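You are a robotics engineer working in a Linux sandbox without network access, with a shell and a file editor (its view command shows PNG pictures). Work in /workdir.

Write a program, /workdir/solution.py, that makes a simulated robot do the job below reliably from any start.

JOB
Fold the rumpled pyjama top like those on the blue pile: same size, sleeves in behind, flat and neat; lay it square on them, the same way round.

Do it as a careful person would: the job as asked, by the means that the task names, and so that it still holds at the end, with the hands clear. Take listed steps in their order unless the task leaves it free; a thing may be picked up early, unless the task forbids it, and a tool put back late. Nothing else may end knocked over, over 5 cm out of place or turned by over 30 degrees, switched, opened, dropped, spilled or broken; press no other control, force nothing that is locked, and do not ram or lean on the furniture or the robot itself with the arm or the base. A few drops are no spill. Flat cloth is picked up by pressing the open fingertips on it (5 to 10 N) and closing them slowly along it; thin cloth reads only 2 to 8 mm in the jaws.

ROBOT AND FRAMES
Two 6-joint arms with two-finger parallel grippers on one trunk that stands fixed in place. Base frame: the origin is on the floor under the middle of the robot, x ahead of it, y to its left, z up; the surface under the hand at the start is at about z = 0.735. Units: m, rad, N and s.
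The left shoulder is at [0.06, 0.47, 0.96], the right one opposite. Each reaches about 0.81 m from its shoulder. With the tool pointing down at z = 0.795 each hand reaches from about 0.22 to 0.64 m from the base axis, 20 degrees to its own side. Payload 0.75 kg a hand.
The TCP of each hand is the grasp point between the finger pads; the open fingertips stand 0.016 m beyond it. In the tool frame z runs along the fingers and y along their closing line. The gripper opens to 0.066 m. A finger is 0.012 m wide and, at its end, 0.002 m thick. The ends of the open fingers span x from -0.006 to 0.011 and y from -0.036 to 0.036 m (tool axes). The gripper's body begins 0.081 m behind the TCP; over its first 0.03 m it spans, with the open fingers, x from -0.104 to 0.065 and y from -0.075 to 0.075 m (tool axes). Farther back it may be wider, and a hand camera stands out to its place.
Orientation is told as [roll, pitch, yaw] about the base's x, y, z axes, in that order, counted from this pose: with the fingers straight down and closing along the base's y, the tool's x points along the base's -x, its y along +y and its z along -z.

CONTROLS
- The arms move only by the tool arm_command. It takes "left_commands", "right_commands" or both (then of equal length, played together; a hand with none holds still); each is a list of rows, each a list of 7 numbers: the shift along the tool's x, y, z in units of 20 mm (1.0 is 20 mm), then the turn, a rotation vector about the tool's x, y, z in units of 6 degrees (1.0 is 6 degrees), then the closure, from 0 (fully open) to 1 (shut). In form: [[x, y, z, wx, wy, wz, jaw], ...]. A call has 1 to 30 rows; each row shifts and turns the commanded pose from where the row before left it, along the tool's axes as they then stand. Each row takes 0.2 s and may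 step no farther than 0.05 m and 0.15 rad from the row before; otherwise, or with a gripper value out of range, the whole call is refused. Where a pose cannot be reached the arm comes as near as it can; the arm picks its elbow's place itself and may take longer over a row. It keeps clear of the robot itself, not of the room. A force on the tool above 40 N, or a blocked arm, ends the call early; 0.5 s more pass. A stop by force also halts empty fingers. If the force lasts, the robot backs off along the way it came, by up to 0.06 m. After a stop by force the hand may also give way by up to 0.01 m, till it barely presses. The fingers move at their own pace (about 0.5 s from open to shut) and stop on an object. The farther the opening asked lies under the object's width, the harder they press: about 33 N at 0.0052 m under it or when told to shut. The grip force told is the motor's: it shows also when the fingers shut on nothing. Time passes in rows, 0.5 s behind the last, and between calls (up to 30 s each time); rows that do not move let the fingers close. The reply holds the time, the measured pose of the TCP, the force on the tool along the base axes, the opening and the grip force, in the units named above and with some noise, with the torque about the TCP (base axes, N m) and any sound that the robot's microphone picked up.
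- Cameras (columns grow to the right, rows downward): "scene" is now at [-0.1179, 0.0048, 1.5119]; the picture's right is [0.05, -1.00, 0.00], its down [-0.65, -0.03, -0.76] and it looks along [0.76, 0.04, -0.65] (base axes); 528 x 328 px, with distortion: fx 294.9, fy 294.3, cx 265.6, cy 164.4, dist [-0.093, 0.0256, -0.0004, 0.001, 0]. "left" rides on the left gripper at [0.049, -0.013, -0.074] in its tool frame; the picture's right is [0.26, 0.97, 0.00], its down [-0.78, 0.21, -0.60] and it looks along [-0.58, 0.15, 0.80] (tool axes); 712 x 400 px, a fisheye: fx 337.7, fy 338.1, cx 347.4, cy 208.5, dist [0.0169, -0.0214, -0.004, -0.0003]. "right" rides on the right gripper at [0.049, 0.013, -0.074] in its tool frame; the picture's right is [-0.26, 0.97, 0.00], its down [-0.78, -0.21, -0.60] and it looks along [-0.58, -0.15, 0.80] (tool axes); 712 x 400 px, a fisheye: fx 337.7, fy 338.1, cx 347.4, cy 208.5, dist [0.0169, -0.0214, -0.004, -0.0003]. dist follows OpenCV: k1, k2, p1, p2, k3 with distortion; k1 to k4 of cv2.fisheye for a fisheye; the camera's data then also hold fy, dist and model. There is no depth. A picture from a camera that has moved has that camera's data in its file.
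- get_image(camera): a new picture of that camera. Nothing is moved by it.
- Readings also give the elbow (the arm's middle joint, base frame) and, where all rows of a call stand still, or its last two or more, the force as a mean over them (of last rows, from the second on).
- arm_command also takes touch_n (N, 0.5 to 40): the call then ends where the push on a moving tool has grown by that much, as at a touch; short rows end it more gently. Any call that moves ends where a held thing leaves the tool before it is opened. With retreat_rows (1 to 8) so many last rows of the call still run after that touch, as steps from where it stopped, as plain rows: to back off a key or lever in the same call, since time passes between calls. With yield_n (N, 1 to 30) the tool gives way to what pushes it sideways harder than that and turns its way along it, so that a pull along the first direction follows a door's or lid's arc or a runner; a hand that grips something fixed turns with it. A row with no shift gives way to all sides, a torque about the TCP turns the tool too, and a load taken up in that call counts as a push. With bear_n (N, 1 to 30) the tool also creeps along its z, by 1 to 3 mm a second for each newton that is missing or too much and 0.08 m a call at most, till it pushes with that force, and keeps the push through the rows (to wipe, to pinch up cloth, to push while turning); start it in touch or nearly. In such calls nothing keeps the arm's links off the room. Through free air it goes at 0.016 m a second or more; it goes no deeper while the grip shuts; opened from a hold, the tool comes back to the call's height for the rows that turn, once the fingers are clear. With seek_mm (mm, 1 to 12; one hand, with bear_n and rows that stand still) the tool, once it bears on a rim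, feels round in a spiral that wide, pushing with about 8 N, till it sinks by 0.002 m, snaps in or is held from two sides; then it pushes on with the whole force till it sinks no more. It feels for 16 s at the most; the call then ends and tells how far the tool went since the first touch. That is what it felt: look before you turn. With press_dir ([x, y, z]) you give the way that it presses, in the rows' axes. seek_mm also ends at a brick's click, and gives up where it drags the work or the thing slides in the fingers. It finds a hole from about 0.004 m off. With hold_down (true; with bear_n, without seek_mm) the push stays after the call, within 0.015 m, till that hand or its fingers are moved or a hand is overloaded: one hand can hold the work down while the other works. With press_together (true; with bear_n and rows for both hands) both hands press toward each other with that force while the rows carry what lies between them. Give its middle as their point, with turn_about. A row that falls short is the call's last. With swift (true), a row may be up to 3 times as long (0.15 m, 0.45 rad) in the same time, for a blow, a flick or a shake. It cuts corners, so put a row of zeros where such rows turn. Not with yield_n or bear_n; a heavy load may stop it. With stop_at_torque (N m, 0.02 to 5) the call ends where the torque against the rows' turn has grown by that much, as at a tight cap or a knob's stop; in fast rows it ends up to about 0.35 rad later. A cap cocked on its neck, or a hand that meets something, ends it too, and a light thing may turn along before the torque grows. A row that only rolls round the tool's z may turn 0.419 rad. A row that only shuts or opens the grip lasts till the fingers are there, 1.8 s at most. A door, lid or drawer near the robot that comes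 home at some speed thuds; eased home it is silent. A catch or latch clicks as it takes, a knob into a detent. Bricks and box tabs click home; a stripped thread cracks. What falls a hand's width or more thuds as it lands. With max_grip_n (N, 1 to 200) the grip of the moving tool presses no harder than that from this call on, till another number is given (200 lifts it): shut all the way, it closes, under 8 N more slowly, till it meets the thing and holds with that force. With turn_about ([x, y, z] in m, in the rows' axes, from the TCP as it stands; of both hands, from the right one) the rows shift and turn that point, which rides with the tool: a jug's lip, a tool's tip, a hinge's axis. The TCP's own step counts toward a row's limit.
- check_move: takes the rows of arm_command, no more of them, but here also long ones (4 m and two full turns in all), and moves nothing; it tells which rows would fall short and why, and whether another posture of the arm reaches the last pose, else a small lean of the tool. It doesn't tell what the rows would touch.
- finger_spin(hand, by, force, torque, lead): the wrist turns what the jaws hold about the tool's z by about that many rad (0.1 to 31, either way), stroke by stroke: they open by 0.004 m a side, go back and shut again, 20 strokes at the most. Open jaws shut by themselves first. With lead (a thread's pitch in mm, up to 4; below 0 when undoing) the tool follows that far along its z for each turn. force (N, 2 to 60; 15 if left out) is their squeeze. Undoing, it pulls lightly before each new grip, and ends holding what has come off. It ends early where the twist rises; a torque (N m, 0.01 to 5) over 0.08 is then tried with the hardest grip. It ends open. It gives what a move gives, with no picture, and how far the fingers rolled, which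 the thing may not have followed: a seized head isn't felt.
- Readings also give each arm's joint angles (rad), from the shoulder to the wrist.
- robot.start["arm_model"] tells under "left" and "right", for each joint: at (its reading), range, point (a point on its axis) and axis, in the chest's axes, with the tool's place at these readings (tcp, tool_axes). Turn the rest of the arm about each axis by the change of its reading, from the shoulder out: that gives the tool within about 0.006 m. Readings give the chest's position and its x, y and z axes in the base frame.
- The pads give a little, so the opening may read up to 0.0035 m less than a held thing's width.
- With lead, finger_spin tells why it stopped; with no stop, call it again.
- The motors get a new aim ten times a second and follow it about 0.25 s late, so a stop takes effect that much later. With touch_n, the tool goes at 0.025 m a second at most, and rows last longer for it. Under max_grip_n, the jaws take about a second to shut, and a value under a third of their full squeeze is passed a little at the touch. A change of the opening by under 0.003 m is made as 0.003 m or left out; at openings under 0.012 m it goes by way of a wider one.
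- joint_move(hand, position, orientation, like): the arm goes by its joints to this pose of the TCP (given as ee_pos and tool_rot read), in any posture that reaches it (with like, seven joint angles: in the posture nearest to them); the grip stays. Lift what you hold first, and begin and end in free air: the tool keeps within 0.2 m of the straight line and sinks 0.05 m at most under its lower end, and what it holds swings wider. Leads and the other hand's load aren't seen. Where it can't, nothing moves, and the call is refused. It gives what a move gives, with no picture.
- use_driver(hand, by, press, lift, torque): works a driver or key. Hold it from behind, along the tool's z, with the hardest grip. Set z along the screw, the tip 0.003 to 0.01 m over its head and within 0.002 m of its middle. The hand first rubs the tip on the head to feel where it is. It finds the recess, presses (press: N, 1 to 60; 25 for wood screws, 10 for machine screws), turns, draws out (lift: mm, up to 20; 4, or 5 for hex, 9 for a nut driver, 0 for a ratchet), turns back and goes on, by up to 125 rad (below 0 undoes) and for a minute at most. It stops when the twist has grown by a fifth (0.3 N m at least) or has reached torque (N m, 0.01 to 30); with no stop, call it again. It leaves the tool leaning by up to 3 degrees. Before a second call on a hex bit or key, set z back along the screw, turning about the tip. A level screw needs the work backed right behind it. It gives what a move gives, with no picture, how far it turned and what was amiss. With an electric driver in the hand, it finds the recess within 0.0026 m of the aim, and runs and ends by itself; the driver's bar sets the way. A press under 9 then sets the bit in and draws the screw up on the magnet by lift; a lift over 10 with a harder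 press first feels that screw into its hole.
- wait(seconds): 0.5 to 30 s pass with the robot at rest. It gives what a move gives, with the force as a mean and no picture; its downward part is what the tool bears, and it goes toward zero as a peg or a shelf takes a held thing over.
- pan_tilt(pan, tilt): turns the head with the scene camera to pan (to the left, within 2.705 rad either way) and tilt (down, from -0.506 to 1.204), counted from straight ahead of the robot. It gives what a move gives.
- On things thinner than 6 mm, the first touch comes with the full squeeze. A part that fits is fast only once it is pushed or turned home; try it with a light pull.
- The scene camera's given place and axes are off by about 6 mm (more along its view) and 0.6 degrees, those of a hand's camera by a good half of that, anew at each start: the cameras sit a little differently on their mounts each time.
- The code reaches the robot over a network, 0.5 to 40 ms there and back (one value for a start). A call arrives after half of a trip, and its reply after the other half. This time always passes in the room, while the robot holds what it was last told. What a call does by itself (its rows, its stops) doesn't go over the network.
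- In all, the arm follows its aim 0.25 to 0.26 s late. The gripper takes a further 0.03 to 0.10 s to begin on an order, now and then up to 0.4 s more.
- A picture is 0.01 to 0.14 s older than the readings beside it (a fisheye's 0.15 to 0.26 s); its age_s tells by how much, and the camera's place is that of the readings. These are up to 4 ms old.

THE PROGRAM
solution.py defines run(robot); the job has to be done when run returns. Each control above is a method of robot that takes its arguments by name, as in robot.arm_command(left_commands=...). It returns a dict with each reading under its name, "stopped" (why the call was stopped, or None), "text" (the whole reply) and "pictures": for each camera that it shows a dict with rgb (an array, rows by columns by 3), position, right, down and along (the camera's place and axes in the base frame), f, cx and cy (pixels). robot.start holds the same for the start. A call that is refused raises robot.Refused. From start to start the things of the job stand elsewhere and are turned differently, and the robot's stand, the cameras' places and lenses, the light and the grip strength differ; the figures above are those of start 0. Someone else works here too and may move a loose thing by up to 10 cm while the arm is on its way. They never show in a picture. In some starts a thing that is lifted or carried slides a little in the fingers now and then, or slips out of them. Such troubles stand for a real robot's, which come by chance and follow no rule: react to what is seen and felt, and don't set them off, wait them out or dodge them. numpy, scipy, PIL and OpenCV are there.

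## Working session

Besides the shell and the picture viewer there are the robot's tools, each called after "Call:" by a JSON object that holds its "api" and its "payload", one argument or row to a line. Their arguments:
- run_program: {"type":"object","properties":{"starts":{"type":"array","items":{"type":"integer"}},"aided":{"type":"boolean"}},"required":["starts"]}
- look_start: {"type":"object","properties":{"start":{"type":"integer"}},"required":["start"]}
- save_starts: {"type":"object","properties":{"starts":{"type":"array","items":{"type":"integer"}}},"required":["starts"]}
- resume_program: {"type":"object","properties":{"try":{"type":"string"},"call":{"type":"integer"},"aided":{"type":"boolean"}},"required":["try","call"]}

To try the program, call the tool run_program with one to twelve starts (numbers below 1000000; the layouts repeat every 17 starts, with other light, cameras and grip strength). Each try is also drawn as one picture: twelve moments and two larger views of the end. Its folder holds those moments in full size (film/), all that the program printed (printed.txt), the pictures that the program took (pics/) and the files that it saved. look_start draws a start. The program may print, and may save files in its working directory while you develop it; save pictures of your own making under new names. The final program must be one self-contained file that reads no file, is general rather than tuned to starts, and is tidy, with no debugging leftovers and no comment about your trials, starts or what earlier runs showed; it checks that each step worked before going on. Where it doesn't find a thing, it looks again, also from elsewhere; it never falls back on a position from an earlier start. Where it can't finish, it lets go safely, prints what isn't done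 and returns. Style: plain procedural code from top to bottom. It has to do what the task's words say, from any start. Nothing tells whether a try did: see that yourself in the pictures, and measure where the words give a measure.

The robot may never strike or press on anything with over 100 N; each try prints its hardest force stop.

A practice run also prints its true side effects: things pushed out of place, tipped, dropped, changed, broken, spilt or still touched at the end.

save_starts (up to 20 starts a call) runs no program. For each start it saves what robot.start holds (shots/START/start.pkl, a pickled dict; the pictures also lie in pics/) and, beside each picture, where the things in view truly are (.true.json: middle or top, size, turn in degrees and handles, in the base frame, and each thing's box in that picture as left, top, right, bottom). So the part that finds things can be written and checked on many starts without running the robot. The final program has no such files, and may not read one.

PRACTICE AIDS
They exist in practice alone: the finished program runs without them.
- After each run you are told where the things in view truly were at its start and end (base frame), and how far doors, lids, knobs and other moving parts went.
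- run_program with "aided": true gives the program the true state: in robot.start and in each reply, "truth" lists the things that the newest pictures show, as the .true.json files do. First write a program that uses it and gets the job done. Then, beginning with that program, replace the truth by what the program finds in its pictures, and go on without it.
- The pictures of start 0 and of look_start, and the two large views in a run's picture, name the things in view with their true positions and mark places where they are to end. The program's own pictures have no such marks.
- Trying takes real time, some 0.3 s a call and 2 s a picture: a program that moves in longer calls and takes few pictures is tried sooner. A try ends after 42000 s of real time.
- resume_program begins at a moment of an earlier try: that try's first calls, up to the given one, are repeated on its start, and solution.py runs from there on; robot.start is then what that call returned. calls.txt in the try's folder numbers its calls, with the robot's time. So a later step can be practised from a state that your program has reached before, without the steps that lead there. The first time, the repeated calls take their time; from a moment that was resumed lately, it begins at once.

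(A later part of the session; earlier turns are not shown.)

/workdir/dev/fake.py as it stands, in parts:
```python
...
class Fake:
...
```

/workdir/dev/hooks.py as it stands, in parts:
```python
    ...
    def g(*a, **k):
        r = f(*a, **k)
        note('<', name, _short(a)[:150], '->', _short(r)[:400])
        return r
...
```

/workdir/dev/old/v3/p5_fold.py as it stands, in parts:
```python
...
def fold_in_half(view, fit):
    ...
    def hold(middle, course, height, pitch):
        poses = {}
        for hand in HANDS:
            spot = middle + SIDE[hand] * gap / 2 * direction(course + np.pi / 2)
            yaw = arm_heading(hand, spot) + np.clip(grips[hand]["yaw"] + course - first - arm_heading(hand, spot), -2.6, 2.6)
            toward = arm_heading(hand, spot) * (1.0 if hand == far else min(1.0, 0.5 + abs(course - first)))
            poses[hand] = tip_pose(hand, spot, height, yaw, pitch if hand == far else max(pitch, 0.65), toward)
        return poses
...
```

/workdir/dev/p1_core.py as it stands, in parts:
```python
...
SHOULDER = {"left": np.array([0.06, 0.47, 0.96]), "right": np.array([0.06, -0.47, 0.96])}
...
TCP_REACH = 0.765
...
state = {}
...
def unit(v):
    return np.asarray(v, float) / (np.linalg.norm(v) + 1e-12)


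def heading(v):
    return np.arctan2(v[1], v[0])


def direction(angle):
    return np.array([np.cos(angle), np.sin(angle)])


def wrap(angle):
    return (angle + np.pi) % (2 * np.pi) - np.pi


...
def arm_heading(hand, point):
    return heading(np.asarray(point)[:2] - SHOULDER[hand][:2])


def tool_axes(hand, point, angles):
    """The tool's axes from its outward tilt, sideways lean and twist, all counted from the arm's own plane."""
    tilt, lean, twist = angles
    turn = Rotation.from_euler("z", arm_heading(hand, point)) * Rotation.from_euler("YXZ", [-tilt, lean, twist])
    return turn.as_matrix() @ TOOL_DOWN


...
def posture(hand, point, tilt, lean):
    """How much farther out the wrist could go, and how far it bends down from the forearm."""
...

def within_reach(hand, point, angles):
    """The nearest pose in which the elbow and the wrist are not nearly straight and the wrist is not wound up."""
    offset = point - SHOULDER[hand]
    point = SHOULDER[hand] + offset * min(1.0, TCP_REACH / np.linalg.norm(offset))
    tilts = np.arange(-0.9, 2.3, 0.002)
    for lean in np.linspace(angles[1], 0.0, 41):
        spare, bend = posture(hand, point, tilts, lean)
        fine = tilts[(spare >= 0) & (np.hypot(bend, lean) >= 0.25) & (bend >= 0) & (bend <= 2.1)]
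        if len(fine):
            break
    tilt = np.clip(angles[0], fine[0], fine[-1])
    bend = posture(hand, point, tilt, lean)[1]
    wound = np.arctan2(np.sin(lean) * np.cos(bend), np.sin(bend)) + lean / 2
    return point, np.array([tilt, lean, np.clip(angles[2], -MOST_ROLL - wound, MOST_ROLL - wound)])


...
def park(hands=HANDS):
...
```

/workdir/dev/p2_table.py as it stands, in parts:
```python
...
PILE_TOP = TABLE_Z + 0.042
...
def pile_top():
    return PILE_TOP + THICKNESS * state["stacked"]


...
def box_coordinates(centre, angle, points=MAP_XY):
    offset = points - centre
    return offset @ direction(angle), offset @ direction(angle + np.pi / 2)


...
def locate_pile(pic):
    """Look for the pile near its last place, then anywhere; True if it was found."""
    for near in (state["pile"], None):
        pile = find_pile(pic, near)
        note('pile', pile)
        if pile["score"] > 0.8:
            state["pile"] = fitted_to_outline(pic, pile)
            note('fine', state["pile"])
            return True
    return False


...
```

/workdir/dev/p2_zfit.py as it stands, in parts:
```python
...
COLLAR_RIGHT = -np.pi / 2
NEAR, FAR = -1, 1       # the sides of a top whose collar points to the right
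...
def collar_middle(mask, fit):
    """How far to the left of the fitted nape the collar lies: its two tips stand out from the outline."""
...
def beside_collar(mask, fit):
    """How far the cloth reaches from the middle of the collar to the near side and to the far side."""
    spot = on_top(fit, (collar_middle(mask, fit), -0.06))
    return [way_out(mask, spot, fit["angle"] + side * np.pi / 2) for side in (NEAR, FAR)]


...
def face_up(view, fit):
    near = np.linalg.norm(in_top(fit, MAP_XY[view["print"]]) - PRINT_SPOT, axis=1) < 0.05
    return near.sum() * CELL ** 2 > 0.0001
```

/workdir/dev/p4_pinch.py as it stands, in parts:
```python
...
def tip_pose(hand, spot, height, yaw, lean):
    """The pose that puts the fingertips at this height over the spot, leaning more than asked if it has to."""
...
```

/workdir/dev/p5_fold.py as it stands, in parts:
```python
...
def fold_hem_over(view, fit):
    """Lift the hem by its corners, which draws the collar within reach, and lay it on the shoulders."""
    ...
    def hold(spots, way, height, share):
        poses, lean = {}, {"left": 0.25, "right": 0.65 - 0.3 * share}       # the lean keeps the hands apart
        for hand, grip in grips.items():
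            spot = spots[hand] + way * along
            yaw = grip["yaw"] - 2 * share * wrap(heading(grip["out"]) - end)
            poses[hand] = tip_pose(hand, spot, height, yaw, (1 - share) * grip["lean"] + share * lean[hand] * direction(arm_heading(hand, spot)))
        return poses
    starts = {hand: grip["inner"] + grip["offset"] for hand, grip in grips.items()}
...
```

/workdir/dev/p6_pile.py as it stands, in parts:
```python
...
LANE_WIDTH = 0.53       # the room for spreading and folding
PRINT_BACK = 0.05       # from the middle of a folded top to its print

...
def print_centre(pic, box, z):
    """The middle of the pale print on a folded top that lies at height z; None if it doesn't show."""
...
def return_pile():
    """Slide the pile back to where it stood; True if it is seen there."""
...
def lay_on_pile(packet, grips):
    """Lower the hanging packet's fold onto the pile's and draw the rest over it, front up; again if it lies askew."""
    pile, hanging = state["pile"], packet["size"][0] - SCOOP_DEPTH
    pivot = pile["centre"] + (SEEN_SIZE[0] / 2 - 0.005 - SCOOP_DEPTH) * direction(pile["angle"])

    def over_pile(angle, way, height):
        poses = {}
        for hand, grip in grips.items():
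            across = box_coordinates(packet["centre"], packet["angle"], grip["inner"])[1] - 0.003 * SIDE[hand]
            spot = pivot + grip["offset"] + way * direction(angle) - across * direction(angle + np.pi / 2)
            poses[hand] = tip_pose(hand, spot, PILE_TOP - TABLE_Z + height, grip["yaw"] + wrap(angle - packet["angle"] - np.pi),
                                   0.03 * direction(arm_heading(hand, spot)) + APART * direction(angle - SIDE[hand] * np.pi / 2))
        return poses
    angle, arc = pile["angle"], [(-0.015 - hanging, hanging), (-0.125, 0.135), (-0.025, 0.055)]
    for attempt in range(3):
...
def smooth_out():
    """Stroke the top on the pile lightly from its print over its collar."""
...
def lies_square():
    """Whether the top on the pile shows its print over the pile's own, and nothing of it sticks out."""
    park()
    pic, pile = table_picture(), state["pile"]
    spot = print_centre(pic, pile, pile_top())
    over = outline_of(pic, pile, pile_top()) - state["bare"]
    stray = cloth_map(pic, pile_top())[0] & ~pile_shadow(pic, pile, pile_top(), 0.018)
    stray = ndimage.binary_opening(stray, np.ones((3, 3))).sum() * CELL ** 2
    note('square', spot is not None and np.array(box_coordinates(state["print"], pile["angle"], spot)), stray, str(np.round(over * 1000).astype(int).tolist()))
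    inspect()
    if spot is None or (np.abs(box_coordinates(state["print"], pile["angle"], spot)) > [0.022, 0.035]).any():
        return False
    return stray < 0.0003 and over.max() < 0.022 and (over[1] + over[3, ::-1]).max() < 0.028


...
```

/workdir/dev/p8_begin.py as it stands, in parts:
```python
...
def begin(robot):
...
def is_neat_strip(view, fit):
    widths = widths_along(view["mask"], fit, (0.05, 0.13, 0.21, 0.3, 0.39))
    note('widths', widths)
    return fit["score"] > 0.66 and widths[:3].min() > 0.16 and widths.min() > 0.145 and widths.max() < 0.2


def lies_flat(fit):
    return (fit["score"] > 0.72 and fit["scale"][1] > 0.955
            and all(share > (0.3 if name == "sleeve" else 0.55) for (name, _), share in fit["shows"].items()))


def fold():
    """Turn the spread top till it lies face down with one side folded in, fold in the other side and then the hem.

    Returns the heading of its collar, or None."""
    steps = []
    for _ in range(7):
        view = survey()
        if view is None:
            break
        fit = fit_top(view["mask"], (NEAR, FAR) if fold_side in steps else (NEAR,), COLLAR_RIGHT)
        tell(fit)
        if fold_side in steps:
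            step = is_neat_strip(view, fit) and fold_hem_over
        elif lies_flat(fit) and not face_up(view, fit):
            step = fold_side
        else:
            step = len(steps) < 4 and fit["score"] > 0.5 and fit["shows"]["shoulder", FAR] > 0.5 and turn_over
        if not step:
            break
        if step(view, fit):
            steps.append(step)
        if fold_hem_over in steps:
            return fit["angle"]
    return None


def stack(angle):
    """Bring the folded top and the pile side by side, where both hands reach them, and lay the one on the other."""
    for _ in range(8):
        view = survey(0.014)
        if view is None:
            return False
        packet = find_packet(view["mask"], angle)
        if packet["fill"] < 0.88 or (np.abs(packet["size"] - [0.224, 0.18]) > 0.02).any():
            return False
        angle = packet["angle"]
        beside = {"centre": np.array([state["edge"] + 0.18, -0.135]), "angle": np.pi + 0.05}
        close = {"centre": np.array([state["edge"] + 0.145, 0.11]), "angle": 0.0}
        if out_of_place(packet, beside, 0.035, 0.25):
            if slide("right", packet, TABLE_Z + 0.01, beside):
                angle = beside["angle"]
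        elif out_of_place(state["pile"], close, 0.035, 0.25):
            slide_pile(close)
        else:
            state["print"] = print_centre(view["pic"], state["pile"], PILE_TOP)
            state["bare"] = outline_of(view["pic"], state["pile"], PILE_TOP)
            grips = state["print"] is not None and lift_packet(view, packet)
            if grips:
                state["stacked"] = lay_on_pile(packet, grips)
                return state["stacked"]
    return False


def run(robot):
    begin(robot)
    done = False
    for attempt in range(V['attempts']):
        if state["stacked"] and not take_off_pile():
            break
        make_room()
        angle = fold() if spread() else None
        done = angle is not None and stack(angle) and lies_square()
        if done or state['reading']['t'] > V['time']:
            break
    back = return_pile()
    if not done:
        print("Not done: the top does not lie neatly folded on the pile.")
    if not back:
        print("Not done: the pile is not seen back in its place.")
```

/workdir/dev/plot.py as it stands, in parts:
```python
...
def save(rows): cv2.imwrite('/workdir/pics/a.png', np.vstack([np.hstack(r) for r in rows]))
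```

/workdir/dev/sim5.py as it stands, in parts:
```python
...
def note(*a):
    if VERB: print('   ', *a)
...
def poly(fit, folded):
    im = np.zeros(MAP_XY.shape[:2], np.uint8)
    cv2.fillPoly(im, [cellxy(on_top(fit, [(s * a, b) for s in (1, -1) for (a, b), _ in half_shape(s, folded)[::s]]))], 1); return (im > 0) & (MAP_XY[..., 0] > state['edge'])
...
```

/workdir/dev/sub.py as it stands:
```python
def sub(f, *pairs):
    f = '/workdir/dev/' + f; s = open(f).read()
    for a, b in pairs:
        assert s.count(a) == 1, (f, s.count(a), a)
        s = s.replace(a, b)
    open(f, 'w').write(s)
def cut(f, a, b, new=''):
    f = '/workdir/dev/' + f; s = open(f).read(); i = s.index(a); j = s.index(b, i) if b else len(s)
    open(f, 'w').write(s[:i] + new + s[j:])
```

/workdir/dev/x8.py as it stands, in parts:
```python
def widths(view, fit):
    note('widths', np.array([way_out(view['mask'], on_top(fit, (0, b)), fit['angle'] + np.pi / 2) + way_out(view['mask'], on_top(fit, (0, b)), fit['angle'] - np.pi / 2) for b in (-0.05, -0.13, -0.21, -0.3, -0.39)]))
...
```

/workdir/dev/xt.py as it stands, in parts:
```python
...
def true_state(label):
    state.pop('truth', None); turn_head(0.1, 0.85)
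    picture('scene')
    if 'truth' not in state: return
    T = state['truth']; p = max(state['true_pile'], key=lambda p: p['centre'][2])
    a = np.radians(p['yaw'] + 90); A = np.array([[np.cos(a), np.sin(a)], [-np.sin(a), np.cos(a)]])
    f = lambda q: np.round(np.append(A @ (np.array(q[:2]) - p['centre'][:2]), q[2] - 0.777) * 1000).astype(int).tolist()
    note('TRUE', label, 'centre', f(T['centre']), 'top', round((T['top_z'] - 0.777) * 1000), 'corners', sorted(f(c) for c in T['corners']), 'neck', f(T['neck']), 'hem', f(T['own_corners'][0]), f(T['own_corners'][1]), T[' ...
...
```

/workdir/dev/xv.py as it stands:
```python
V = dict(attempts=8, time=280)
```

```bash
cd /workdir/dev; cat fake.py; grep -h -A3 " drawn " ../runs/04[01]*/log.txt | cut -c1-200 | grep -v pic
```

```text
"""Kinematic stand-in for the robot: checks rows, reach and timing offline."""
import pickle, numpy as np
from scipy.spatial.transform import Rotation
DOWN = np.diag([-1.0, 1.0, -1.0])
class Fake:
    class Refused(Exception): pass
    def __init__(s, start=0):
        s.start = pickle.load(open(f'/workdir/shots/{start}/start.pkl', 'rb'))
        s.r = dict(s.start); s.t = 0
        s.P = {h: (np.array(s.start[h + '_ee_pos']), Rotation.from_euler('xyz', s.start[h + '_tool_rot']).as_matrix() @ DOWN) for h in ('left', 'right')}
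        s.trace = []
    def arm_command(s, **k):
        for h in s.P:
            rows = k.get(h + '_commands')
            if not rows: continue
            assert len(rows) <= 30
            p, R = s.P[h]
            for r in rows:
                d, w = np.array(r[:3]) * 0.02, np.array(r[3:6]) * np.radians(6)
                f = 3 if k.get('swift') else 1
                assert np.linalg.norm(d) <= 0.05 * f and np.linalg.norm(w) <= 0.15 * f and 0 <= r[6] <= 1, (d, w, r)
                p = p + R @ d; R = R @ Rotation.from_rotvec(w).as_matrix()
                sh = np.array([0.06, 0.47 if h == 'left' else -0.47, 0.96])
                assert np.linalg.norm(p - 0.2 * R[:, 2] - sh) < 0.604
                w = p - 0.2 * R[:, 2] - sh; d = np.linalg.norm(w); el = np.arcsin(w[2] / d); al = np.arccos(d / 0.606)
                u = w[:2] / np.linalg.norm(w[:2])
                elbow = sh + 0.306 * np.append(u * np.cos(el + al), np.sin(el + al))
                fore = (w + sh - elbow) / np.linalg.norm(w + sh - elbow)
                n = np.array([-u[1], u[0], 0]); dn = np.cross(n, fore); t = R[:, 2]
                q4 = np.arctan2(t @ np.cross(fore, dn), t @ dn); n2 = Rotation.from_rotvec(q4 * fore).apply(n)
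                q6 = np.arctan2(np.cross(n2, R[:, 1]) @ t, n2 @ R[:, 1])
                box = np.array([[x, y, z] for x in (-0.115, 0.065) for y in (-0.075, 0.075) for z in (-0.081, -0.13)]) @ R.T + p
                s.trace.append(dict(h=h, t=round(s.t, 1), p=p, elbow=abs(elbow[1]), q5=np.arccos(fore @ t), q4=abs(q4), q6=abs(q6), low=box[:, 2].min() - 0.735, wall=box[:, 1].max(), d=d, q2=el + al))
            s.P[h] = p, R; n = len(rows)
            s.r[h + '_ee_pos'] = list(p); s.r[h + '_tool_rot'] = list(Rotation.from_matrix(R @ DOWN).as_euler('xyz'))
            s.r[h + '_width'] = max(0.003, 0.066 * (1 - rows[-1][6]))
        s.t += 0.2 * n + 0.5
        s.r.update(t=s.t, stopped=None, text='')
        return dict(s.r)
    def pan_tilt(s, **k): s.t += 1; return dict(s.r)
    def get_image(s, camera): return dict(s.r, pictures=s.start['pictures'])
    def report(s, label=''):
        out = []
        for k, f in (('elbow', max), ('q5', min), ('q4', max), ('q6', max), ('low', min), ('wall', max), ('q2', max)):
            if s.trace:
                r = f(s.trace, key=lambda r: r[k]); out.append(f"{k}={r[k]:.3f}{r['h'][0]}@{r['t']}")
        print(label.ljust(26), 't', round(s.t, 1), *out); s.trace = []
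 133.6  1354 drawn [0.01  0.152] {'left': array([ 0.489, -0.023]), 'right': array([ 0.357, -0.039])}
 135.8  1386   #87 8  l[ 0.486 -0.021  0.778] e[-2.  1.  0.] F[-16.  17.   4.] w4.8 q4=0.0 r[ 0.353 -0.051  0.779] e[-2. -2.  2.] F[-0.  1.  5.] w4.6 q4=0.0
 135.8  1386 lack 0.0018113769241794343
--
 454.1  3839 drawn [0.005 0.153] {'left': array([ 0.463, -0.039]), 'right': array([ 0.339, -0.05 ])}
 456.3  3858   #278 8  l[ 0.462 -0.035  0.778] e[-1.  3.  0.] F[-13.  17.   4.] w3.7 q4=0.0 r[ 0.336 -0.06   0.777] e[-2. -1.  0.] F[0. 2. 5.] w3.7 q4=0.0
 456.3  3858 lack 0.00809812118606185
--
 143.2  1409 drawn [-0.003  0.156] {'left': array([ 0.452, -0.041]), 'right': array([ 0.338, -0.051])}
 145.5  1444   #94 8  l[ 0.448 -0.038  0.777] e[-3.  3. -0.] F[ 3. -2.  5.] w4.8 q4=0.0 r[ 0.335 -0.062  0.777] e[-2. -2.  0.] F[1. 2. 5.] w4.4 q4=0.0
 146.2  1455   #95 1  l[ 0.453 -0.044  0.778] e[ 2. -3.  1.] F[-16.  21.   3.] w4.8 q4=0.0 r[ 0.339 -0.057  0.778] e[2. 3. 2.] F[-6. -9.  3.] w4.4 q4=0.0
--
 136.4  1271 drawn [-0.009  0.159] {'left': array([ 0.448, -0.036]), 'right': array([ 0.321, -0.043])}
 138.8  1314   #91 8  l[ 0.444 -0.034  0.776] e[-3.  2. -2.] F[-8.  9.  4.] w5.8 q4=0.0 r[ 0.317 -0.053  0.775] e[-2. -1. -2.] F[2. 4. 5.] w3.4 q4=0.0
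 139.5  1330   #92 1  l[ 0.448 -0.039  0.779] e[ 0. -3.  1.] F[-13.  16.   3.] w5.8 q4=0.0 r[ 0.321 -0.051  0.777] e[2. 2. 1.] F[-6. -8.  1.] w3.4 q4=0.0
--
 146.2  1569 drawn [0.008 0.151] {'left': array([ 0.469, -0.041]), 'right': array([ 0.363, -0.05 ])}
 148.5  1605   #95 8  l[ 0.466 -0.036  0.774] e[-2.  3. -3.] F[ 6. -7.  4.] w4.4 q4=0.0 r[ 0.359 -0.063  0.775] e[-2. -4. -2.] F[1. 2. 4.] w4.2 q4=0.0
 149.2  1619   #96 1  l[ 0.47  -0.042  0.782] e[ 2. -3.  4.] F[-14.  18.   4.] w4.4 q4=0.0 r[ 0.365 -0.056  0.779] e[4. 3. 2.] F[ -7. -10.   2.] w4.2 q4=0.0
--
 113.3  1099 drawn [-0.001  0.149] {'left': array([ 0.457, -0.042]), 'right': array([ 0.339, -0.054])}
 115.6  1135   #81 8  l[ 0.451 -0.041  0.774] e[-5. -0. -3.] F[ 1. -4.  5.] w5.2 q4=0.0 r[ 0.338 -0.064  0.776] e[-0. -0. -1.] F[4. 4. 5.] w4.2 q4=0.0
 116.3  1149   #82 1  l[ 0.454 -0.044  0.777] e[-2. -3. -0.] F[-10.  10.   2.] w5.2 q4=0.0 r[ 0.338 -0.064  0.775] e[ 1. -1. -2.] F[ 2.  1. -1.] w4.2 q4=0.0
--
 415.1  3962 drawn [-0.015  0.158] {'left': array([0.446, 0.022]), 'right': array([0.332, 0.004])}
 417.6  3986   #256 9  l[0.437 0.007 0.787] e[ -8. -15.   9.] F[  9. -14.   3.] w3.6 q4=0.0 r[0.305 0.006 0.783] e[-26.  12.   6.] F[-5. 18.  4.] w4.5 q4=0.0
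 418.6  3997   #257 1  l[0.441 0.011 0.784] e[ -5. -10.   7.] F[-6.  7. -2.] w3.6 q4=0.0 r[0.308 0.011 0.779] e[-23.  17.   3.] F[ 5. 13. -0.] w4.5 q4=-0.0 !! stopped in row 1 (left hand): the force o
--
 154.4  1548 drawn [-0.01   0.146] {'left': array([ 0.465, -0.016]), 'right': array([ 0.354, -0.037])}
 156.6  1583   #96 8  l[ 0.46  -0.013  0.776] e[-6.  3. -2.] F[0. 2. 4.] w4.4 q4=0.0 r[ 0.351 -0.049  0.774] e[-1. -3. -3.] F[2. 4. 4.] w2.9 q4=0.0
 157.3  1597   #97 1  l[ 0.465 -0.02   0.779] e[-1. -4.  1.] F[-18.  20.   2.] w4.4 q4=0.0 r[ 0.355 -0.044  0.777] e[3. 2. 0.] F[ -8. -11.   4.] w2.9 q4=0.0
--
 161.0  1611 drawn [0.001 0.163] {'left': array([ 0.451, -0.039]), 'right': array([ 0.331, -0.046])}
 163.2  1645   #101 8  l[ 0.449 -0.04   0.78 ] e[-2. -2.  2.] F[-16.  22.   3.] w3.2 q4=0.0 r[ 0.332 -0.058  0.776] e[ 2. -2. -1.] F[2. 3. 4.] w4.2 q4=0.0
 163.2  1646 lack -0.006158302921905159
```

```bash
cd /workdir/dev; python3 - <<'EOF'
s=open('sim5.py').read().split('for edge, lane in')[0]
s+='''
from scipy.spatial import cKDTree
def boxpts(x0,x1,y,z0,z1): return np.array([[a,b,c] for a in np.linspace(x0,x1,int((x1-x0)/0.008)+2) for b in np.linspace(-y,y,int(2*y/0.008)+2) for c in np.linspace(z0,z1,5)])
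BOX=[(-0.104,0.07,0.03,-0.074,-0.13),(-0.03,0.03,0.075,-0.081,-0.11)]
G=np.vstack([boxpts(*b) for b in BOX])
def clearance(pl,pr):
    P=G@tool_axes('left',*pl).T+pl[0]; Q=(P-pr[0])@tool_axes('right',*pr)
    return min(np.max([x0-Q[:,0],Q[:,0]-x1,np.abs(Q[:,1])-y,Q[:,2]-z0,z1-Q[:,2]],axis=0).min() for x0,x1,y,z0,z1 in BOX)
_rows=rows_for; C=[]
def rows_for(paths,pressing):
    if len(paths)==2: C.append(min(clearance(l[:2],r[:2]) for l,r in zip(paths['left'],paths['right'])))
    return _rows(paths,pressing)
def way_out(mask, inner, angle, _w=way_out): return _w(mask,inner,angle)
_pinch=pinch
def pinch(grips,*a):
    print('   ',{h:g and (round(np.degrees(g['yaw'])),round(np.linalg.norm(g['lean']),2),np.round(g['inner'],3).tolist()) for h,g in grips.items()},end=' '); return _pinch(grips,*a)
for edge, lane in ((0.25, (-0.268, 0.26)), (0.30, (-0.22, 0.3))):
    R = Fake(); begin(R); state.update(edge=edge, lane=lane); park(); R.trace = []
    for x,dy,ang,w in ((0.39,0,-86,0.92),(0.41,0,-86,0.92),(0.41,0,-93,0.92),(0.41,-0.03,-90,0.92),(0.41,0.01,-90,1.0)):
        fit = dict(nape=np.array([x,lane[0]+dy]), angle=np.radians(ang), scale=np.array([w,1]), folded=(NEAR,FAR))
        v=dict(mask=poly(fit,(NEAR,FAR)), pic={}, z=0.738); fit['scale']=np.ones(2); C.clear()
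        print(edge,x,dy,ang,fold_hem_over(v, fit), np.round(np.array(C)*1000).astype(int)); park(); R.trace=[]
'''
open('sim6.py','w').write(s)
EOF
python3 sim6.py
cat > /tmp/e.py <<'EOF'
from sub import *
sub('p5_fold.py',
('''        poses, lean = {}, {"left": 0.25, "right": 0.65 - 0.3 * share}       # the lean keeps the hands apart
        for hand, grip in grips.items():
            spot = spots[hand] + way * along
            yaw = grip["yaw"] - 2 * share * wrap(heading(grip["out"]) - end)
            poses[hand] = tip_pose(hand, spot, height, yaw, (1 - share) * grip["lean"] + share * lean[hand] * direction(arm_heading(hand, spot)))
''','''        poses = {}
        for hand, grip in grips.items():
            spot, slant = spots[hand] + way * along, wrap(heading(grip["out"]) - end)
            apart = 0.22 * direction(COLLAR_RIGHT - 0.2) if hand == "left" else (0.65 - 0.3 * share) * direction(arm_heading(hand, spot))
            poses[hand] = tip_pose(hand, spot, height, grip["yaw"] - share * (slant + min(slant, 0.8)), (1 - share) * grip["lean"] + share * apart)
'''))
EOF
PYTHONPATH=. python3 /tmp/e.py; python3 sim6.py
```

```text
    {'left': (4, np.float64(0.1), [0.421, 0.117]), 'right': (54, np.float64(0.43), [0.318, 0.119])} 0.25 0.39 0 -86 True [  1   2   1 -22  -9  -7  -3  -1  20]
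    {'left': (4, np.float64(0.1), [0.441, 0.117]), 'right': (54, np.float64(0.47), [0.338, 0.119])}     {'left': (4, np.float64(0.1), [0.421, 0.117]), 'right': (54, np.float64(0.43), [0.318, 0.119])} 0.25 0.39 0 -86 True [  1   2   1 -18   2  22  27  44  51]
    {'left': (4, np.float64(0.1), [0.441, 0.117]), 'right': (54, np.float64(0.47), [0.338, 0.119])} Traceback (most recent call last):
  File "/workdir/dev/sim6.py", line 45, in <module>
    print(edge,x,dy,ang,fold_hem_over(v, fit), np.round(np.array(C)*1000).astype(int)); park(); R.trace=[]
                        ~~~~~~~~~~~~~^^^^^^^^
  File "/workdir/dev/p5_fold.py", line 191, in fold_hem_over
    wipe_off({"left": along, "right": direction(fit["angle"] - 0.5)}, 0.066)
    ~~~~~~~~^^^^^^^^^^^^^^^^^^^^^^^^^^^^^^^^^^^^^^^^^^^^^^^^^^^^^^^^^^^^^^^^
  File "/workdir/dev/p4_pinch.py", line 140, in wipe_off
    follow(*[{hand: pose(hand, *step) for hand in ways}
                    ~~~~^^^^^^^^^^^^^
  File "/workdir/dev/p4_pinch.py", line 137, in pose
    point, angles = within_reach(hand, place(hand) + at(ahead * ways[hand], up), angles_of(hand))
                    ~~~~~~~~~~~~^^^^^^^^^^^^^^^^^^^^^^^^^^^^^^^^^^^^^^^^^^^^^^^^^^^^^^^^^^^^^^^^^
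  File "/workdir/dev/p1_core.py", line 90, in within_reach
    tilt = np.clip(angles[0], fine[0], fine[-1])
                              ~~~~^^^
IndexError: index 0 is out of bounds for axis 0 with size 0
Traceback (most recent call last):
  File "/workdir/dev/sim6.py", line 45, in <module>
    print(edge,x,dy,ang,fold_hem_over(v, fit), np.round(np.array(C)*1000).astype(int)); park(); R.trace=[]
                        ~~~~~~~~~~~~~^^^^^^^^
  File "/workdir/dev/p5_fold.py", line 191, in fold_hem_over
    wipe_off({"left": along, "right": direction(fit["angle"] - 0.5)}, 0.066)
    ~~~~~~~~^^^^^^^^^^^^^^^^^^^^^^^^^^^^^^^^^^^^^^^^^^^^^^^^^^^^^^^^^^^^^^^^
  File "/workdir/dev/p4_pinch.py", line 140, in wipe_off
    follow(*[{hand: pose(hand, *step) for hand in ways}
                    ~~~~^^^^^^^^^^^^^
  File "/workdir/dev/p4_pinch.py", line 137, in pose
    point, angles = within_reach(hand, place(hand) + at(ahead * ways[hand], up), angles_of(hand))
                    ~~~~~~~~~~~~^^^^^^^^^^^^^^^^^^^^^^^^^^^^^^^^^^^^^^^^^^^^^^^^^^^^^^^^^^^^^^^^^
  File "/workdir/dev/p1_core.py", line 90, in within_reach
    tilt = np.clip(angles[0], fine[0], fine[-1])
                              ~~~~^^^
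IndexError: index 0 is out of bounds for axis 0 with size 0
```

```bash
cd /workdir/dev; cat > /tmp/e.py <<'EOF'
from sub import *
cut('p1_core.py','def within_reach(','    bend = posture(hand, point, tilt, lean)[1]','''def possible_tilts(hand, point, lean):
    """The tilts at which neither the elbow nor the wrist is nearly straight."""
    tilts = np.arange(-0.9, 2.3, 0.002)
    spare, bend = posture(hand, point, tilts, lean)
    return tilts[(spare >= 0) & (np.hypot(bend, lean) >= 0.25) & (bend >= 0) & (bend <= 2.1)]


def within_reach(hand, point, angles):
    """The nearest pose that the arm takes with ease and without winding up its wrist."""
    offset = point - SHOULDER[hand]
    for reach in np.arange(TCP_REACH, 0.7, -0.002):
        point = SHOULDER[hand] + offset * min(1.0, reach / np.linalg.norm(offset))
        if len(possible_tilts(hand, point, 0.0)):
            break
    for lean in np.linspace(angles[1], 0.0, 41):
        tilts = possible_tilts(hand, point, lean)
        if len(tilts):
            break
    tilt = np.clip(angles[0], tilts[0], tilts[-1]) if len(tilts) else angles[0]
''')
EOF
cat sub.py; PYTHONPATH=. python3 /tmp/e.py; sed -n 70,106p p1_core.py; python3 sim6.py
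```

```text
def sub(f, *pairs):
    f = '/workdir/dev/' + f; s = open(f).read()
    for a, b in pairs:
        assert s.count(a) == 1, (f, s.count(a), a)
        s = s.replace(a, b)
    open(f, 'w').write(s)
def cut(f, a, b, new=''):
    f = '/workdir/dev/' + f; s = open(f).read(); i = s.index(a); j = s.index(b, i) if b else len(s)
    open(f, 'w').write(s[:i] + new + s[j:])
def posture(hand, point, tilt, lean):
    """How much farther out the wrist could go, and how far it bends down from the forearm."""
    offset = point - SHOULDER[hand]
    out = np.hypot(np.hypot(offset[0], offset[1]) - TOOL_LENGTH * np.sin(tilt) * np.cos(lean), TOOL_LENGTH * np.sin(lean))
    rise = offset[2] + TOOL_LENGTH * np.cos(tilt) * np.cos(lean)
    stretch, slope = np.hypot(out, rise), np.arctan2(rise, out)
    forearm = slope - np.arccos(np.minimum(stretch / ARM_LENGTH, 1.0))
    return ARM_LENGTH * np.cos(np.maximum(LEAST_BEND, LEAST_RISE - slope)) - stretch, forearm + np.pi / 2 - tilt


def possible_tilts(hand, point, lean):
    """The tilts at which neither the elbow nor the wrist is nearly straight."""
    tilts = np.arange(-0.9, 2.3, 0.002)
    spare, bend = posture(hand, point, tilts, lean)
    return tilts[(spare >= 0) & (np.hypot(bend, lean) >= 0.25) & (bend >= 0) & (bend <= 2.1)]


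def within_reach(hand, point, angles):
    """The nearest pose that the arm takes with ease and without winding up its wrist."""
    offset = point - SHOULDER[hand]
    for reach in np.arange(TCP_REACH, 0.7, -0.002):
        point = SHOULDER[hand] + offset * min(1.0, reach / np.linalg.norm(offset))
        if len(possible_tilts(hand, point, 0.0)):
            break
    for lean in np.linspace(angles[1], 0.0, 41):
        tilts = possible_tilts(hand, point, lean)
        if len(tilts):
            break
    tilt = np.clip(angles[0], tilts[0], tilts[-1]) if len(tilts) else angles[0]
    bend = posture(hand, point, tilt, lean)[1]
    wound = np.arctan2(np.sin(lean) * np.cos(bend), np.sin(bend)) + lean / 2
    return point, np.array([tilt, lean, np.clip(angles[2], -MOST_ROLL - wound, MOST_ROLL - wound)])


def tilted(tilt):
    return np.array([tilt, 0.0, 0.0])

    {'left': (4, np.float64(0.1), [0.421, 0.117]), 'right': (54, np.float64(0.43), [0.318, 0.119])} 0.25 0.39 0 -86 True [  1   2   1 -18   2  22  27  44  51]
    {'left': (4, np.float64(0.1), [0.441, 0.117]), 'right': (54, np.float64(0.47), [0.338, 0.119])} 0.25 0.41 0 -86 True [  5   3   3 -16   3  31  37  30  30]
    {'left': (-3, np.float64(0.1), [0.488, 0.112]), 'right': (53, np.float64(0.63), [0.386, 0.125])} 0.25 0.41 0 -93 True [ 16  15  14 -11  -5   5   7  30  30]
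    {'left': (0, np.float64(0.1), [0.468, 0.084]), 'right': (50, np.float64(0.41), [0.366, 0.093])} 0.25 0.41 -0.03 -90 True [  0   2   1 -20  -1  52  29  27  32]
    {'left': (0, np.float64(0.1), [0.474, 0.124]), 'right': (50, np.float64(0.61), [0.358, 0.133])} 0.25 0.41 0.01 -90 True [20 21 20 -3  8 12 20 36 36]
    {'left': (4, np.float64(0.1), [0.421, 0.165]), 'right': (60, np.float64(0.75), [0.335, 0.168])} 0.3 0.39 0 -86 True [ 12  10  10 -16  -5  -4   2   6  27]
    {'left': (4, np.float64(0.1), [0.441, 0.165]), 'right': (66, np.float64(0.73), [0.338, 0.167])} 0.3 0.41 0 -86 True [ 23  22  22 -10   5   6   8   9  28]
    {'left': (-3, np.float64(0.1), [0.488, 0.16]), 'right': (65, np.float64(0.81), [0.385, 0.153])} 0.3 0.41 0 -93 True [28 27 26  1 -6 -6 -7 -5 13]
    {'left': (0, np.float64(0.1), [0.468, 0.132]), 'right': (62, np.float64(0.63), [0.366, 0.141])} 0.3 0.41 -0.03 -90 True [ 19  18  17 -13   0   5  12  45  45]
    {'left': (0, np.float64(0.1), [0.474, 0.172]), 'right': (73, np.float64(0.81), [0.358, 0.169])} 0.3 0.41 0.01 -90 True [39 37 37  4  6  6  5  5 28]
```

```bash
cd /workdir/dev; grep -h "TRUE\|square" ../runs/042_start63/log.txt ../runs/043_start63/log.txt | cut -c1-330; grep -h "square" ../runs/04[01]*/log.txt | cut -c1-300; ls ../runs/043_start63 ../runs/043_start63/pics; python3 -c "
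import json,glob
print(open(glob.glob('/workdir/shots/0/pics/*scene.true.json')[0]).read()[:2500])"
```

```text
 198.0  1163 TRUE packet centre [160, -409, -29] top 2 corners [[32, -371, -32], [77, -536, -39], [210, -290, -35], [282, -450, -27]] neck [65, -482, -40] hem [77, -427, -36] [83, -481, -14] 0.27
 231.1  1462 TRUE laid centre [-20, -2, 17] top 49 corners [[-100, 87, 19], [-99, -96, 18], [68, 86, 15], [82, -86, 9]] neck [37, -32, 34] hem [67, 18, 16] [81, -21, 13] 0.23
 257.6  1545 TRUE stroked centre [-16, -2, 15] top 40 corners [[-98, -95, 19], [-98, 82, 16], [68, 88, 7], [83, -90, 3]] neck [91, -25, 23] hem [70, 19, 13] [82, -20, 12] 0.24
 269.0   503 TRUE stroked centre [-5, 0, 14] top 41 corners [[-89, -85, 25], [-86, 91, 8], [94, 77, 15], [120, -72, 0]] neck [92, -37, 12] hem [79, 16, 11] [90, -27, 10] 0.24
 269.0   504 square [ 0.041 -0.006] 0.0 [[18, 9, 8, 11, 14, 11, 6], [-4, -3, -2, 2, 6, 7, 5], [-2, 0, 0, -1, 0, 1, 0], [-2, -1, 0, 0, -1, -1, -1]]
 197.4  1898 square [0.008 0.01 ] 0.0 [[-2, -9, -10, -9, -2, -1, 0], [8, 9, 12, 14, 13, 14, 16], [0, -1, 0, -1, -2, -1, -1], [0, 11, 13, 16, 17, 18, 18]]
 536.2  4488 square [-0.005  0.011] 0.0 [[-12, -10, -12, -11, -10, -9, -12], [-9, -1, 3, 7, 9, 10, 10], [-6, -6, -5, -5, -5, -3, -4], [14, 13, 11, 10, 10, 12, -2]]
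 208.9  1971 square [0.016 0.003] 0.0 [[20, 18, 22, 16, 14, 9, 8], [6, 7, 6, 7, 6, 5, 3], [-4, -2, -4, -3, -3, -3, -3], [-2, -2, -3, -2, -4, -3, -4]]
 243.5  2395 square [-0.013  0.032] 0.0 [[-6, -10, -4, -2, -2, 2, 2], [0, 8, 10, 12, 13, 14, 13], [-1, -91, -76, -5, -3, -5, -3], [21, 20, 20, 16, 10, 2, 1]]
 212.9  2203 square [-0.012  0.018] 0.0 [[-12, -13, -12, -12, -12, -11, -14], [-14, 6, 8, 8, 7, 7, 4], [-2, -5, -28, -29, -4, 0, -1], [10, 11, 12, 8, 4, 3, -4]]
 188.6  1934 square False 0.0 [[-10, -13, -14, -12, -8, -6, -2], [-14, -6, -5, -2, 2, 4, 5], [0, -2, 0, 0, 2, 5, 8], [8, 10, 13, 14, 14, 14, -1]]
 483.6  4400 square [ 0.008 -0.006] 0.0 [[14, 3, -12, -8, -2, -5, -12], [-6, 6, 7, 6, 1, -2, -2], [-4, -8, -7, -10, -9, -3, -2], [1, 14, 8, 3, 0, -1, -3]]
 223.3  2239 square [ 0.001 -0.006] 0.0 [[1, -8, -8, -6, -8, -7, -2], [4, 10, 9, 8, 8, 8, 7], [-2, -1, -4, -2, -2, -2, 0], [-1, 8, 7, 7, 9, 7, 2]]
 229.7  2318 square [ 0.015 -0.014] 0.0 [[-4, -10, -8, -10, -12, -12, -14], [-10, -4, -2, 0, 0, 0, 1], [0, 0, -2, -1, -2, 1, 2], [0, 11, 6, 2, -1, -1, -2]]
../runs/043_start63:
calls.txt
film
film.png
log.txt
pics
printed.txt
solution.py
state.pkl

../runs/043_start63/pics:
149_scene.json
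149_scene.png
151_left.json
151_left.png
152_right.json
152_right.png
157_scene.json
157_scene.png
158_left.json
158_left.png
159_right.json
159_right.png
165_scene.json
165_scene.png
167_left.json
167_left.png
168_right.json
168_right.png
173_scene.json
173_scene.png
174_left.json
174_left.png
175_right.json
175_right.png
177_scene.json
177_scene.png
181_scene.json
181_scene.png
184_scene.json
184_scene.png
192_right.json
192_right.png
195_scene.json
195_scene.png
196_scene.json
196_scene.png
198_left.json
198_left.png
{"time_s": 0.0, "things": [{"name": "rumpled pyjama top", "centre": [0.494, 0.036, 0.757], "corners": [[0.384, 0.057, 0.75], [0.465, -0.055, 0.751], [0.605, 0.029, 0.745], [0.482, 0.164, 0.74]], "top_z": 0.8, "own_corners": [[0.439, 0.031, 0.738], [0.5, 0.04, 0.737], [0.504, -0.034, 0.736], [0.492, 0.159, 0.737]], "lies_open": 0.22, "neck": [0.549, 0.053, 0.737], "box": [228, 199, 297, 253]}, {"name": "folded pyjama top", "centre": [0.391, 0.321, 0.766], "size": [0.189, 0.229, 0.021], "yaw": -93.0, "tilt": 0, "foot_top_z": [0.756, 0.777], "box": [134, 214, 211, 279]}, {"name": "folded pyjama top", "centre": [0.401, 0.321, 0.745], "size": [0.189, 0.229, 0.021], "yaw": -95.0, "tilt": 0, "foot_top_z": [0.733, 0.757], "box": [136, 226, 211, 281]}, {"name": "slatted drainer", "centre": [0.32, -0.355, 0.744], "size": [0.045, 0.08, 0.019], "yaw": 0.0, "tilt": 0, "foot_top_z": [0.735, 0.754], "box": [387, 266, 421, 286]}]}
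```

```bash
cd /workdir/dev; python3 -c "
from PIL import Image
import glob
r='/workdir/runs/043_start63/'
a=Image.open(r+'pics/192_right.png').rotate(180); b=Image.open(r+'pics/198_left.png')
f=sorted(glob.glob(r+'film/*'))
print(f[-4:])
c=Image.open(f[-1]); d=Image.open(f[-2]); print(c.size)
S=Image.new('RGB',(1424,400+480)); S.paste(a,(0,0)); S.paste(b,(712,0)); S.paste(c.resize((712,int(712*c.size[1]/c.size[0]))),(0,400)); S.paste(d.resize((712,int(712*d.size[1]/d.size[0]))),(712,400)); S.save('/workdir/pics/a.png')"
```

```text
['/workdir/runs/043_start63/film/08_248s.png', '/workdir/runs/043_start63/film/09_269s.png', '/workdir/runs/043_start63/film/10_269s.png', '/workdir/runs/043_start63/film/11_275s.png']
(640, 400)
```

View /workdir/pics/a.png

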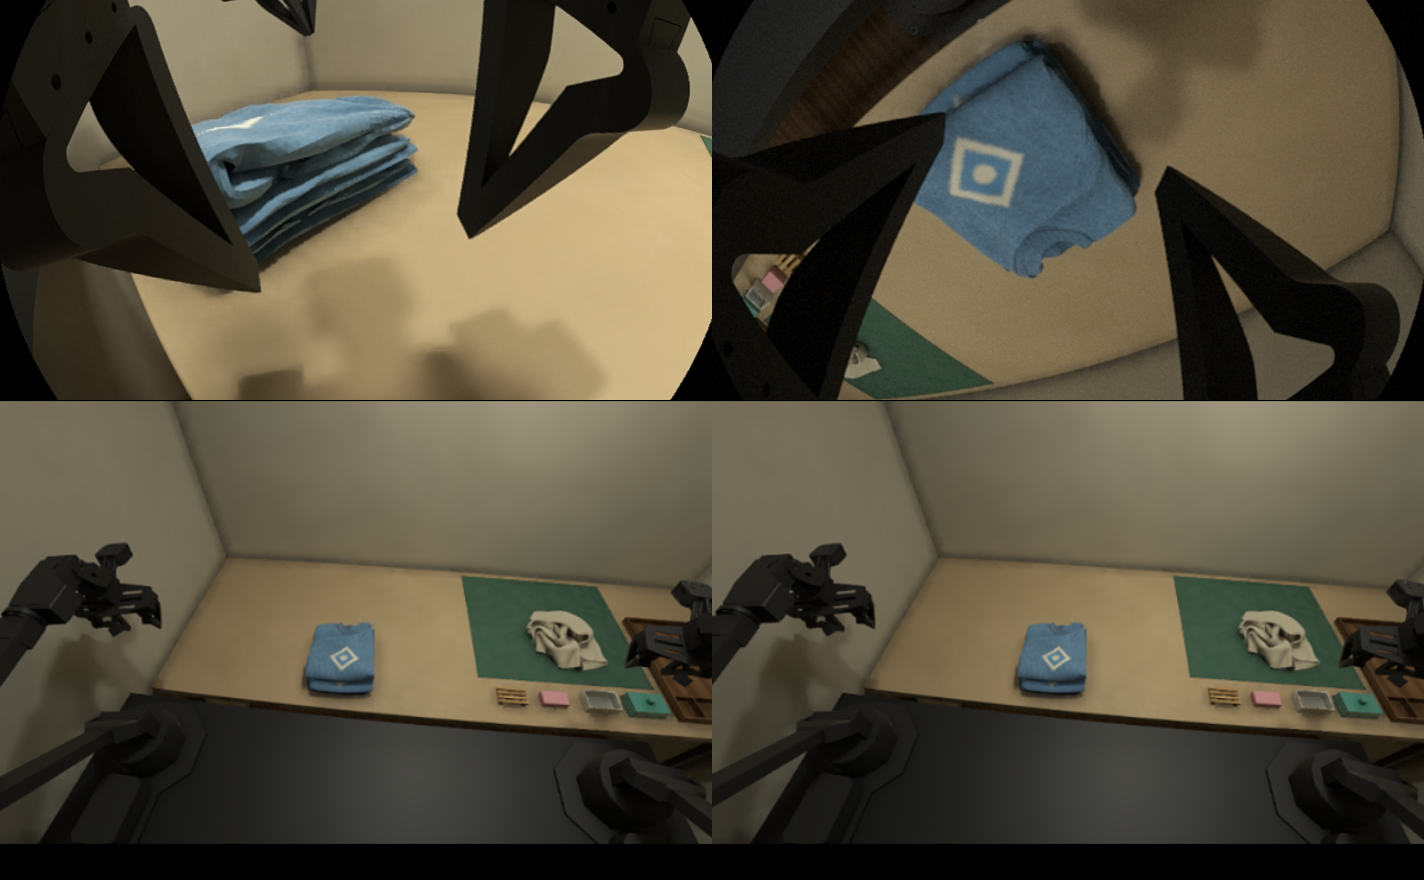

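```bash
cd /workdir/dev; cat > /tmp/e.py <<'EOF'
from sub import *
sub('p6_pile.py',
('''SCOOP_DEPTH) * direction(pile["angle"])

''','''SCOOP_DEPTH) * direction(pile["angle"])
    pivot -= CREEP * unit((state["home"] or pile)["centre"] - pile["centre"])

'''),
('''PRINT_BACK = 0.05 ''','''CREEP = 0.004           # of the top on the pile, when this is slid back
PRINT_BACK = 0.05 '''),
('''(np.abs(box_coordinates(state["print"], pile["angle"], spot)) > [0.022, 0.035]).any()''',
 '''(np.abs(box_coordinates(state["print"], pile["angle"], spot)) > 0.026).any()'''),
('spot = print_centre(pic, pile, pile_top())','spot = print_centre(pic, pile, PILE_TOP + 0.035)'))
sub('p2_table.py',('if pile["score"] > 0.8:','if pile["score"] > (0.6 if state["stacked"] else 0.8):'))
sub('p8_begin.py',
('''    note('widths', widths)
    return fit["score"] > 0.66 and widths[:3].min() > 0.16 and widths.min() > 0.145 and widths.max() < 0.2
''','''    note('widths', widths, np.array(beside_collar(view["mask"], fit)))
    return (fit["score"] > 0.66 and widths[:3].min() > 0.16 and widths.min() > 0.145 and widths.max() < 0.2
            and np.ptp(beside_collar(view["mask"], fit)) < 0.038)
'''),
('''def lies_flat(fit):
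    return (fit["score"] > 0.72 and fit["scale"][1] > 0.955
''','''def lies_flat(view, fit):
    note('beside', np.array(beside_collar(view["mask"], fit)), collar_middle(view["mask"], fit))
    return (fit["score"] > 0.72 and fit["scale"][1] > 0.955 and 0.072 < beside_collar(view["mask"], fit)[0] < 0.105
'''),
('elif lies_flat(fit) and not face_up(view, fit):','elif lies_flat(view, fit) and turn_over in steps and not face_up(view, fit):'),
('''                return state["stacked"]
''','''                if state["stacked"]:
                    smooth_out()
                return state["stacked"]
'''),
('''    back = return_pile()
''','''    true_state('laid')
    back = return_pile()
    true_state('end')
'''))
EOF
PYTHONPATH=. python3 /tmp/e.py; echo "V = dict(attempts=8, time=200)" > xv.py; ./build.sh xt.py xv.py; python3 undef.py; python3 sim4.py 2>&1 | tail -30; python3 sim5.py 2>&1 | tail -30; cat e.sh
```

```text
unused ['side_view', 'ticket']
hang                       t 7.3 elbow=0.472r@5.2 q5=0.461r@5.2 q4=0.642l@5.2 q6=0.352r@5.2 low=0.445l@5.2 wall=0.346l@5.2 q2=1.588r@5.2
lay                        t 16.9 elbow=0.507r@13.8 q5=0.545r@7.3 q4=0.766l@7.3 q6=0.721r@7.3 low=0.142l@7.3 wall=0.340l@7.3 q2=2.204r@13.8
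hang                       t 27.9 elbow=0.488r@16.9 q5=0.727l@24.2 q4=0.672l@24.2 q6=0.441r@24.2 low=0.096r@21.5 wall=0.337l@24.2 q2=2.114r@16.9
lay                        t 37.5 elbow=0.514l@34.6 q5=0.612l@27.9 q4=0.892l@27.9 q6=0.809r@27.9 low=0.141l@27.9 wall=0.588l@34.6 q2=2.204l@34.6
hang                       t 48.7 elbow=0.482l@37.5 q5=0.753l@37.5 q4=0.619l@45.2 q6=0.702l@45.2 low=0.066l@42.5 wall=0.559l@37.5 q2=2.107l@37.5
lay                        t 58.1 elbow=0.507r@55.4 q5=0.589r@48.7 q4=0.739l@48.7 q6=1.068l@48.7 low=0.147l@48.7 wall=0.313l@48.7 q2=2.179r@55.4
True
end                        t 75.8 elbow=0.495r@58.1 q5=0.408r@69.3 q4=1.472l@69.3 q6=0.969r@69.3 low=0.084r@63.1 wall=0.303l@65.8 q2=2.114r@58.1
hang                       t 7.3 elbow=0.472r@5.2 q5=0.461r@5.2 q4=0.599r@5.2 q6=0.342r@5.2 low=0.445l@5.2 wall=0.383l@5.2 q2=1.588r@5.2
lay                        t 16.9 elbow=0.503r@13.6 q5=0.526l@7.3 q4=1.016r@7.3 q6=0.695r@7.3 low=0.141l@7.3 wall=0.386l@7.3 q2=2.204r@13.6
hang                       t 27.9 elbow=0.492r@16.9 q5=0.753l@24.4 q4=0.622r@24.4 q6=0.347l@24.4 low=0.087r@21.7 wall=0.380l@24.4 q2=2.125r@16.9
lay                        t 37.3 elbow=0.500l@34.6 q5=0.565r@27.9 q4=1.467r@27.9 q6=1.094r@27.9 low=0.140l@27.9 wall=0.588l@34.6 q2=2.204l@34.6
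hang                       t 48.3 elbow=0.480l@37.3 q5=0.848l@37.3 q4=0.582r@44.8 q6=0.472l@44.8 low=0.078l@42.1 wall=0.560l@37.3 q2=2.092l@37.3
lay                        t 57.9 elbow=0.503r@55.0 q5=0.570l@48.3 q4=1.060r@48.3 q6=0.760l@48.3 low=0.145r@48.3 wall=0.362l@48.3 q2=2.183r@55.0
True
end                        t 75.4 elbow=0.499r@57.9 q5=0.490l@69.1 q4=1.168r@69.1 q6=0.829r@69.1 low=0.073r@63.1 wall=0.353l@65.8 q2=2.121r@57.9
True
turn                       t 20.6 elbow=0.498l@2.5 q5=0.405r@13.9 q4=1.456l@13.9 q6=1.124r@7.5 low=0.089l@13.9 wall=0.557l@2.5 q2=2.144l@2.5
True
side                       t 39.5 elbow=0.491l@24.1 q5=0.442r@31.8 q4=0.987r@35.7 q6=0.997r@31.8 low=0.054r@31.8 wall=0.561l@24.1 q2=2.125l@24.1
True
hem                        t 62.3 elbow=0.543r@43.6 q5=0.283r@59.3 q4=1.332l@59.3 q6=1.685r@57.1 low=-0.006l@58.0 wall=0.570l@43.6 q2=2.181r@43.6
True
turn                       t 84.3 elbow=0.490l@66.2 q5=0.417r@77.6 q4=1.469l@77.6 q6=0.985l@66.2 low=0.093l@77.6 wall=0.564l@66.2 q2=2.143r@66.2
True
side                       t 103.9 elbow=0.484l@87.8 q5=0.528l@100.1 q4=0.827r@100.1 q6=1.054l@92.8 low=0.059r@95.5 wall=0.561l@87.8 q2=2.105l@87.8
True
hem                        t 126.9 elbow=0.535r@107.6 q5=0.307l@123.9 q4=1.390l@122.2 q6=1.800r@121.3 low=0.002l@122.2 wall=0.569l@107.6 q2=2.173r@107.6
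True
turn                       t 20.2 elbow=0.493l@2.5 q5=0.490l@13.9 q4=1.019l@13.9 q6=1.054r@7.5 low=0.089l@13.9 wall=0.562l@2.5 q2=2.144l@2.5
True
side                       t 39.8 elbow=0.486l@23.7 q5=0.527r@31.6 q4=0.814r@36.0 q6=0.957r@31.6 low=0.049r@31.6 wall=0.563l@23.7 q2=2.121l@23.7
True
hem                        t 63.0 elbow=0.545r@44.1 q5=0.368r@60.0 q4=0.593l@60.0 q6=1.680r@58.0 low=0.036r@49.9 wall=0.574l@44.1 q2=2.188r@44.1
True
turn                       t 84.6 elbow=0.488r@66.7 q5=0.507r@78.1 q4=1.020l@78.1 q6=1.067l@66.7 low=0.092l@78.1 wall=0.561l@66.7 q2=2.117r@66.7
True
side                       t 103.7 elbow=0.483l@88.1 q5=0.439l@99.9 q4=0.730r@99.9 q6=1.160l@93.3 low=0.054r@96.0 wall=0.561l@88.1 q2=2.094r@88.1
True
hem                        t 126.9 elbow=0.535r@107.6 q5=0.189r@113.4 q4=0.412l@123.9 q6=1.864r@121.9 low=0.018r@113.4 wall=0.573l@107.6 q2=2.182r@107.6
#!/bin/bash
W=150 /workdir/dev/ev.sh "$@" | sed -E 's/([0-9]\.[0-9]{3})[0-9]+/\1/g; s/\|([0-9]* (fit|find_packet|square))/\n  \1/g; s/(fit 0\.[12][0-9] [^|]{0,22})[^|]*/\1/g' | cut -c1-${C:-260}
```

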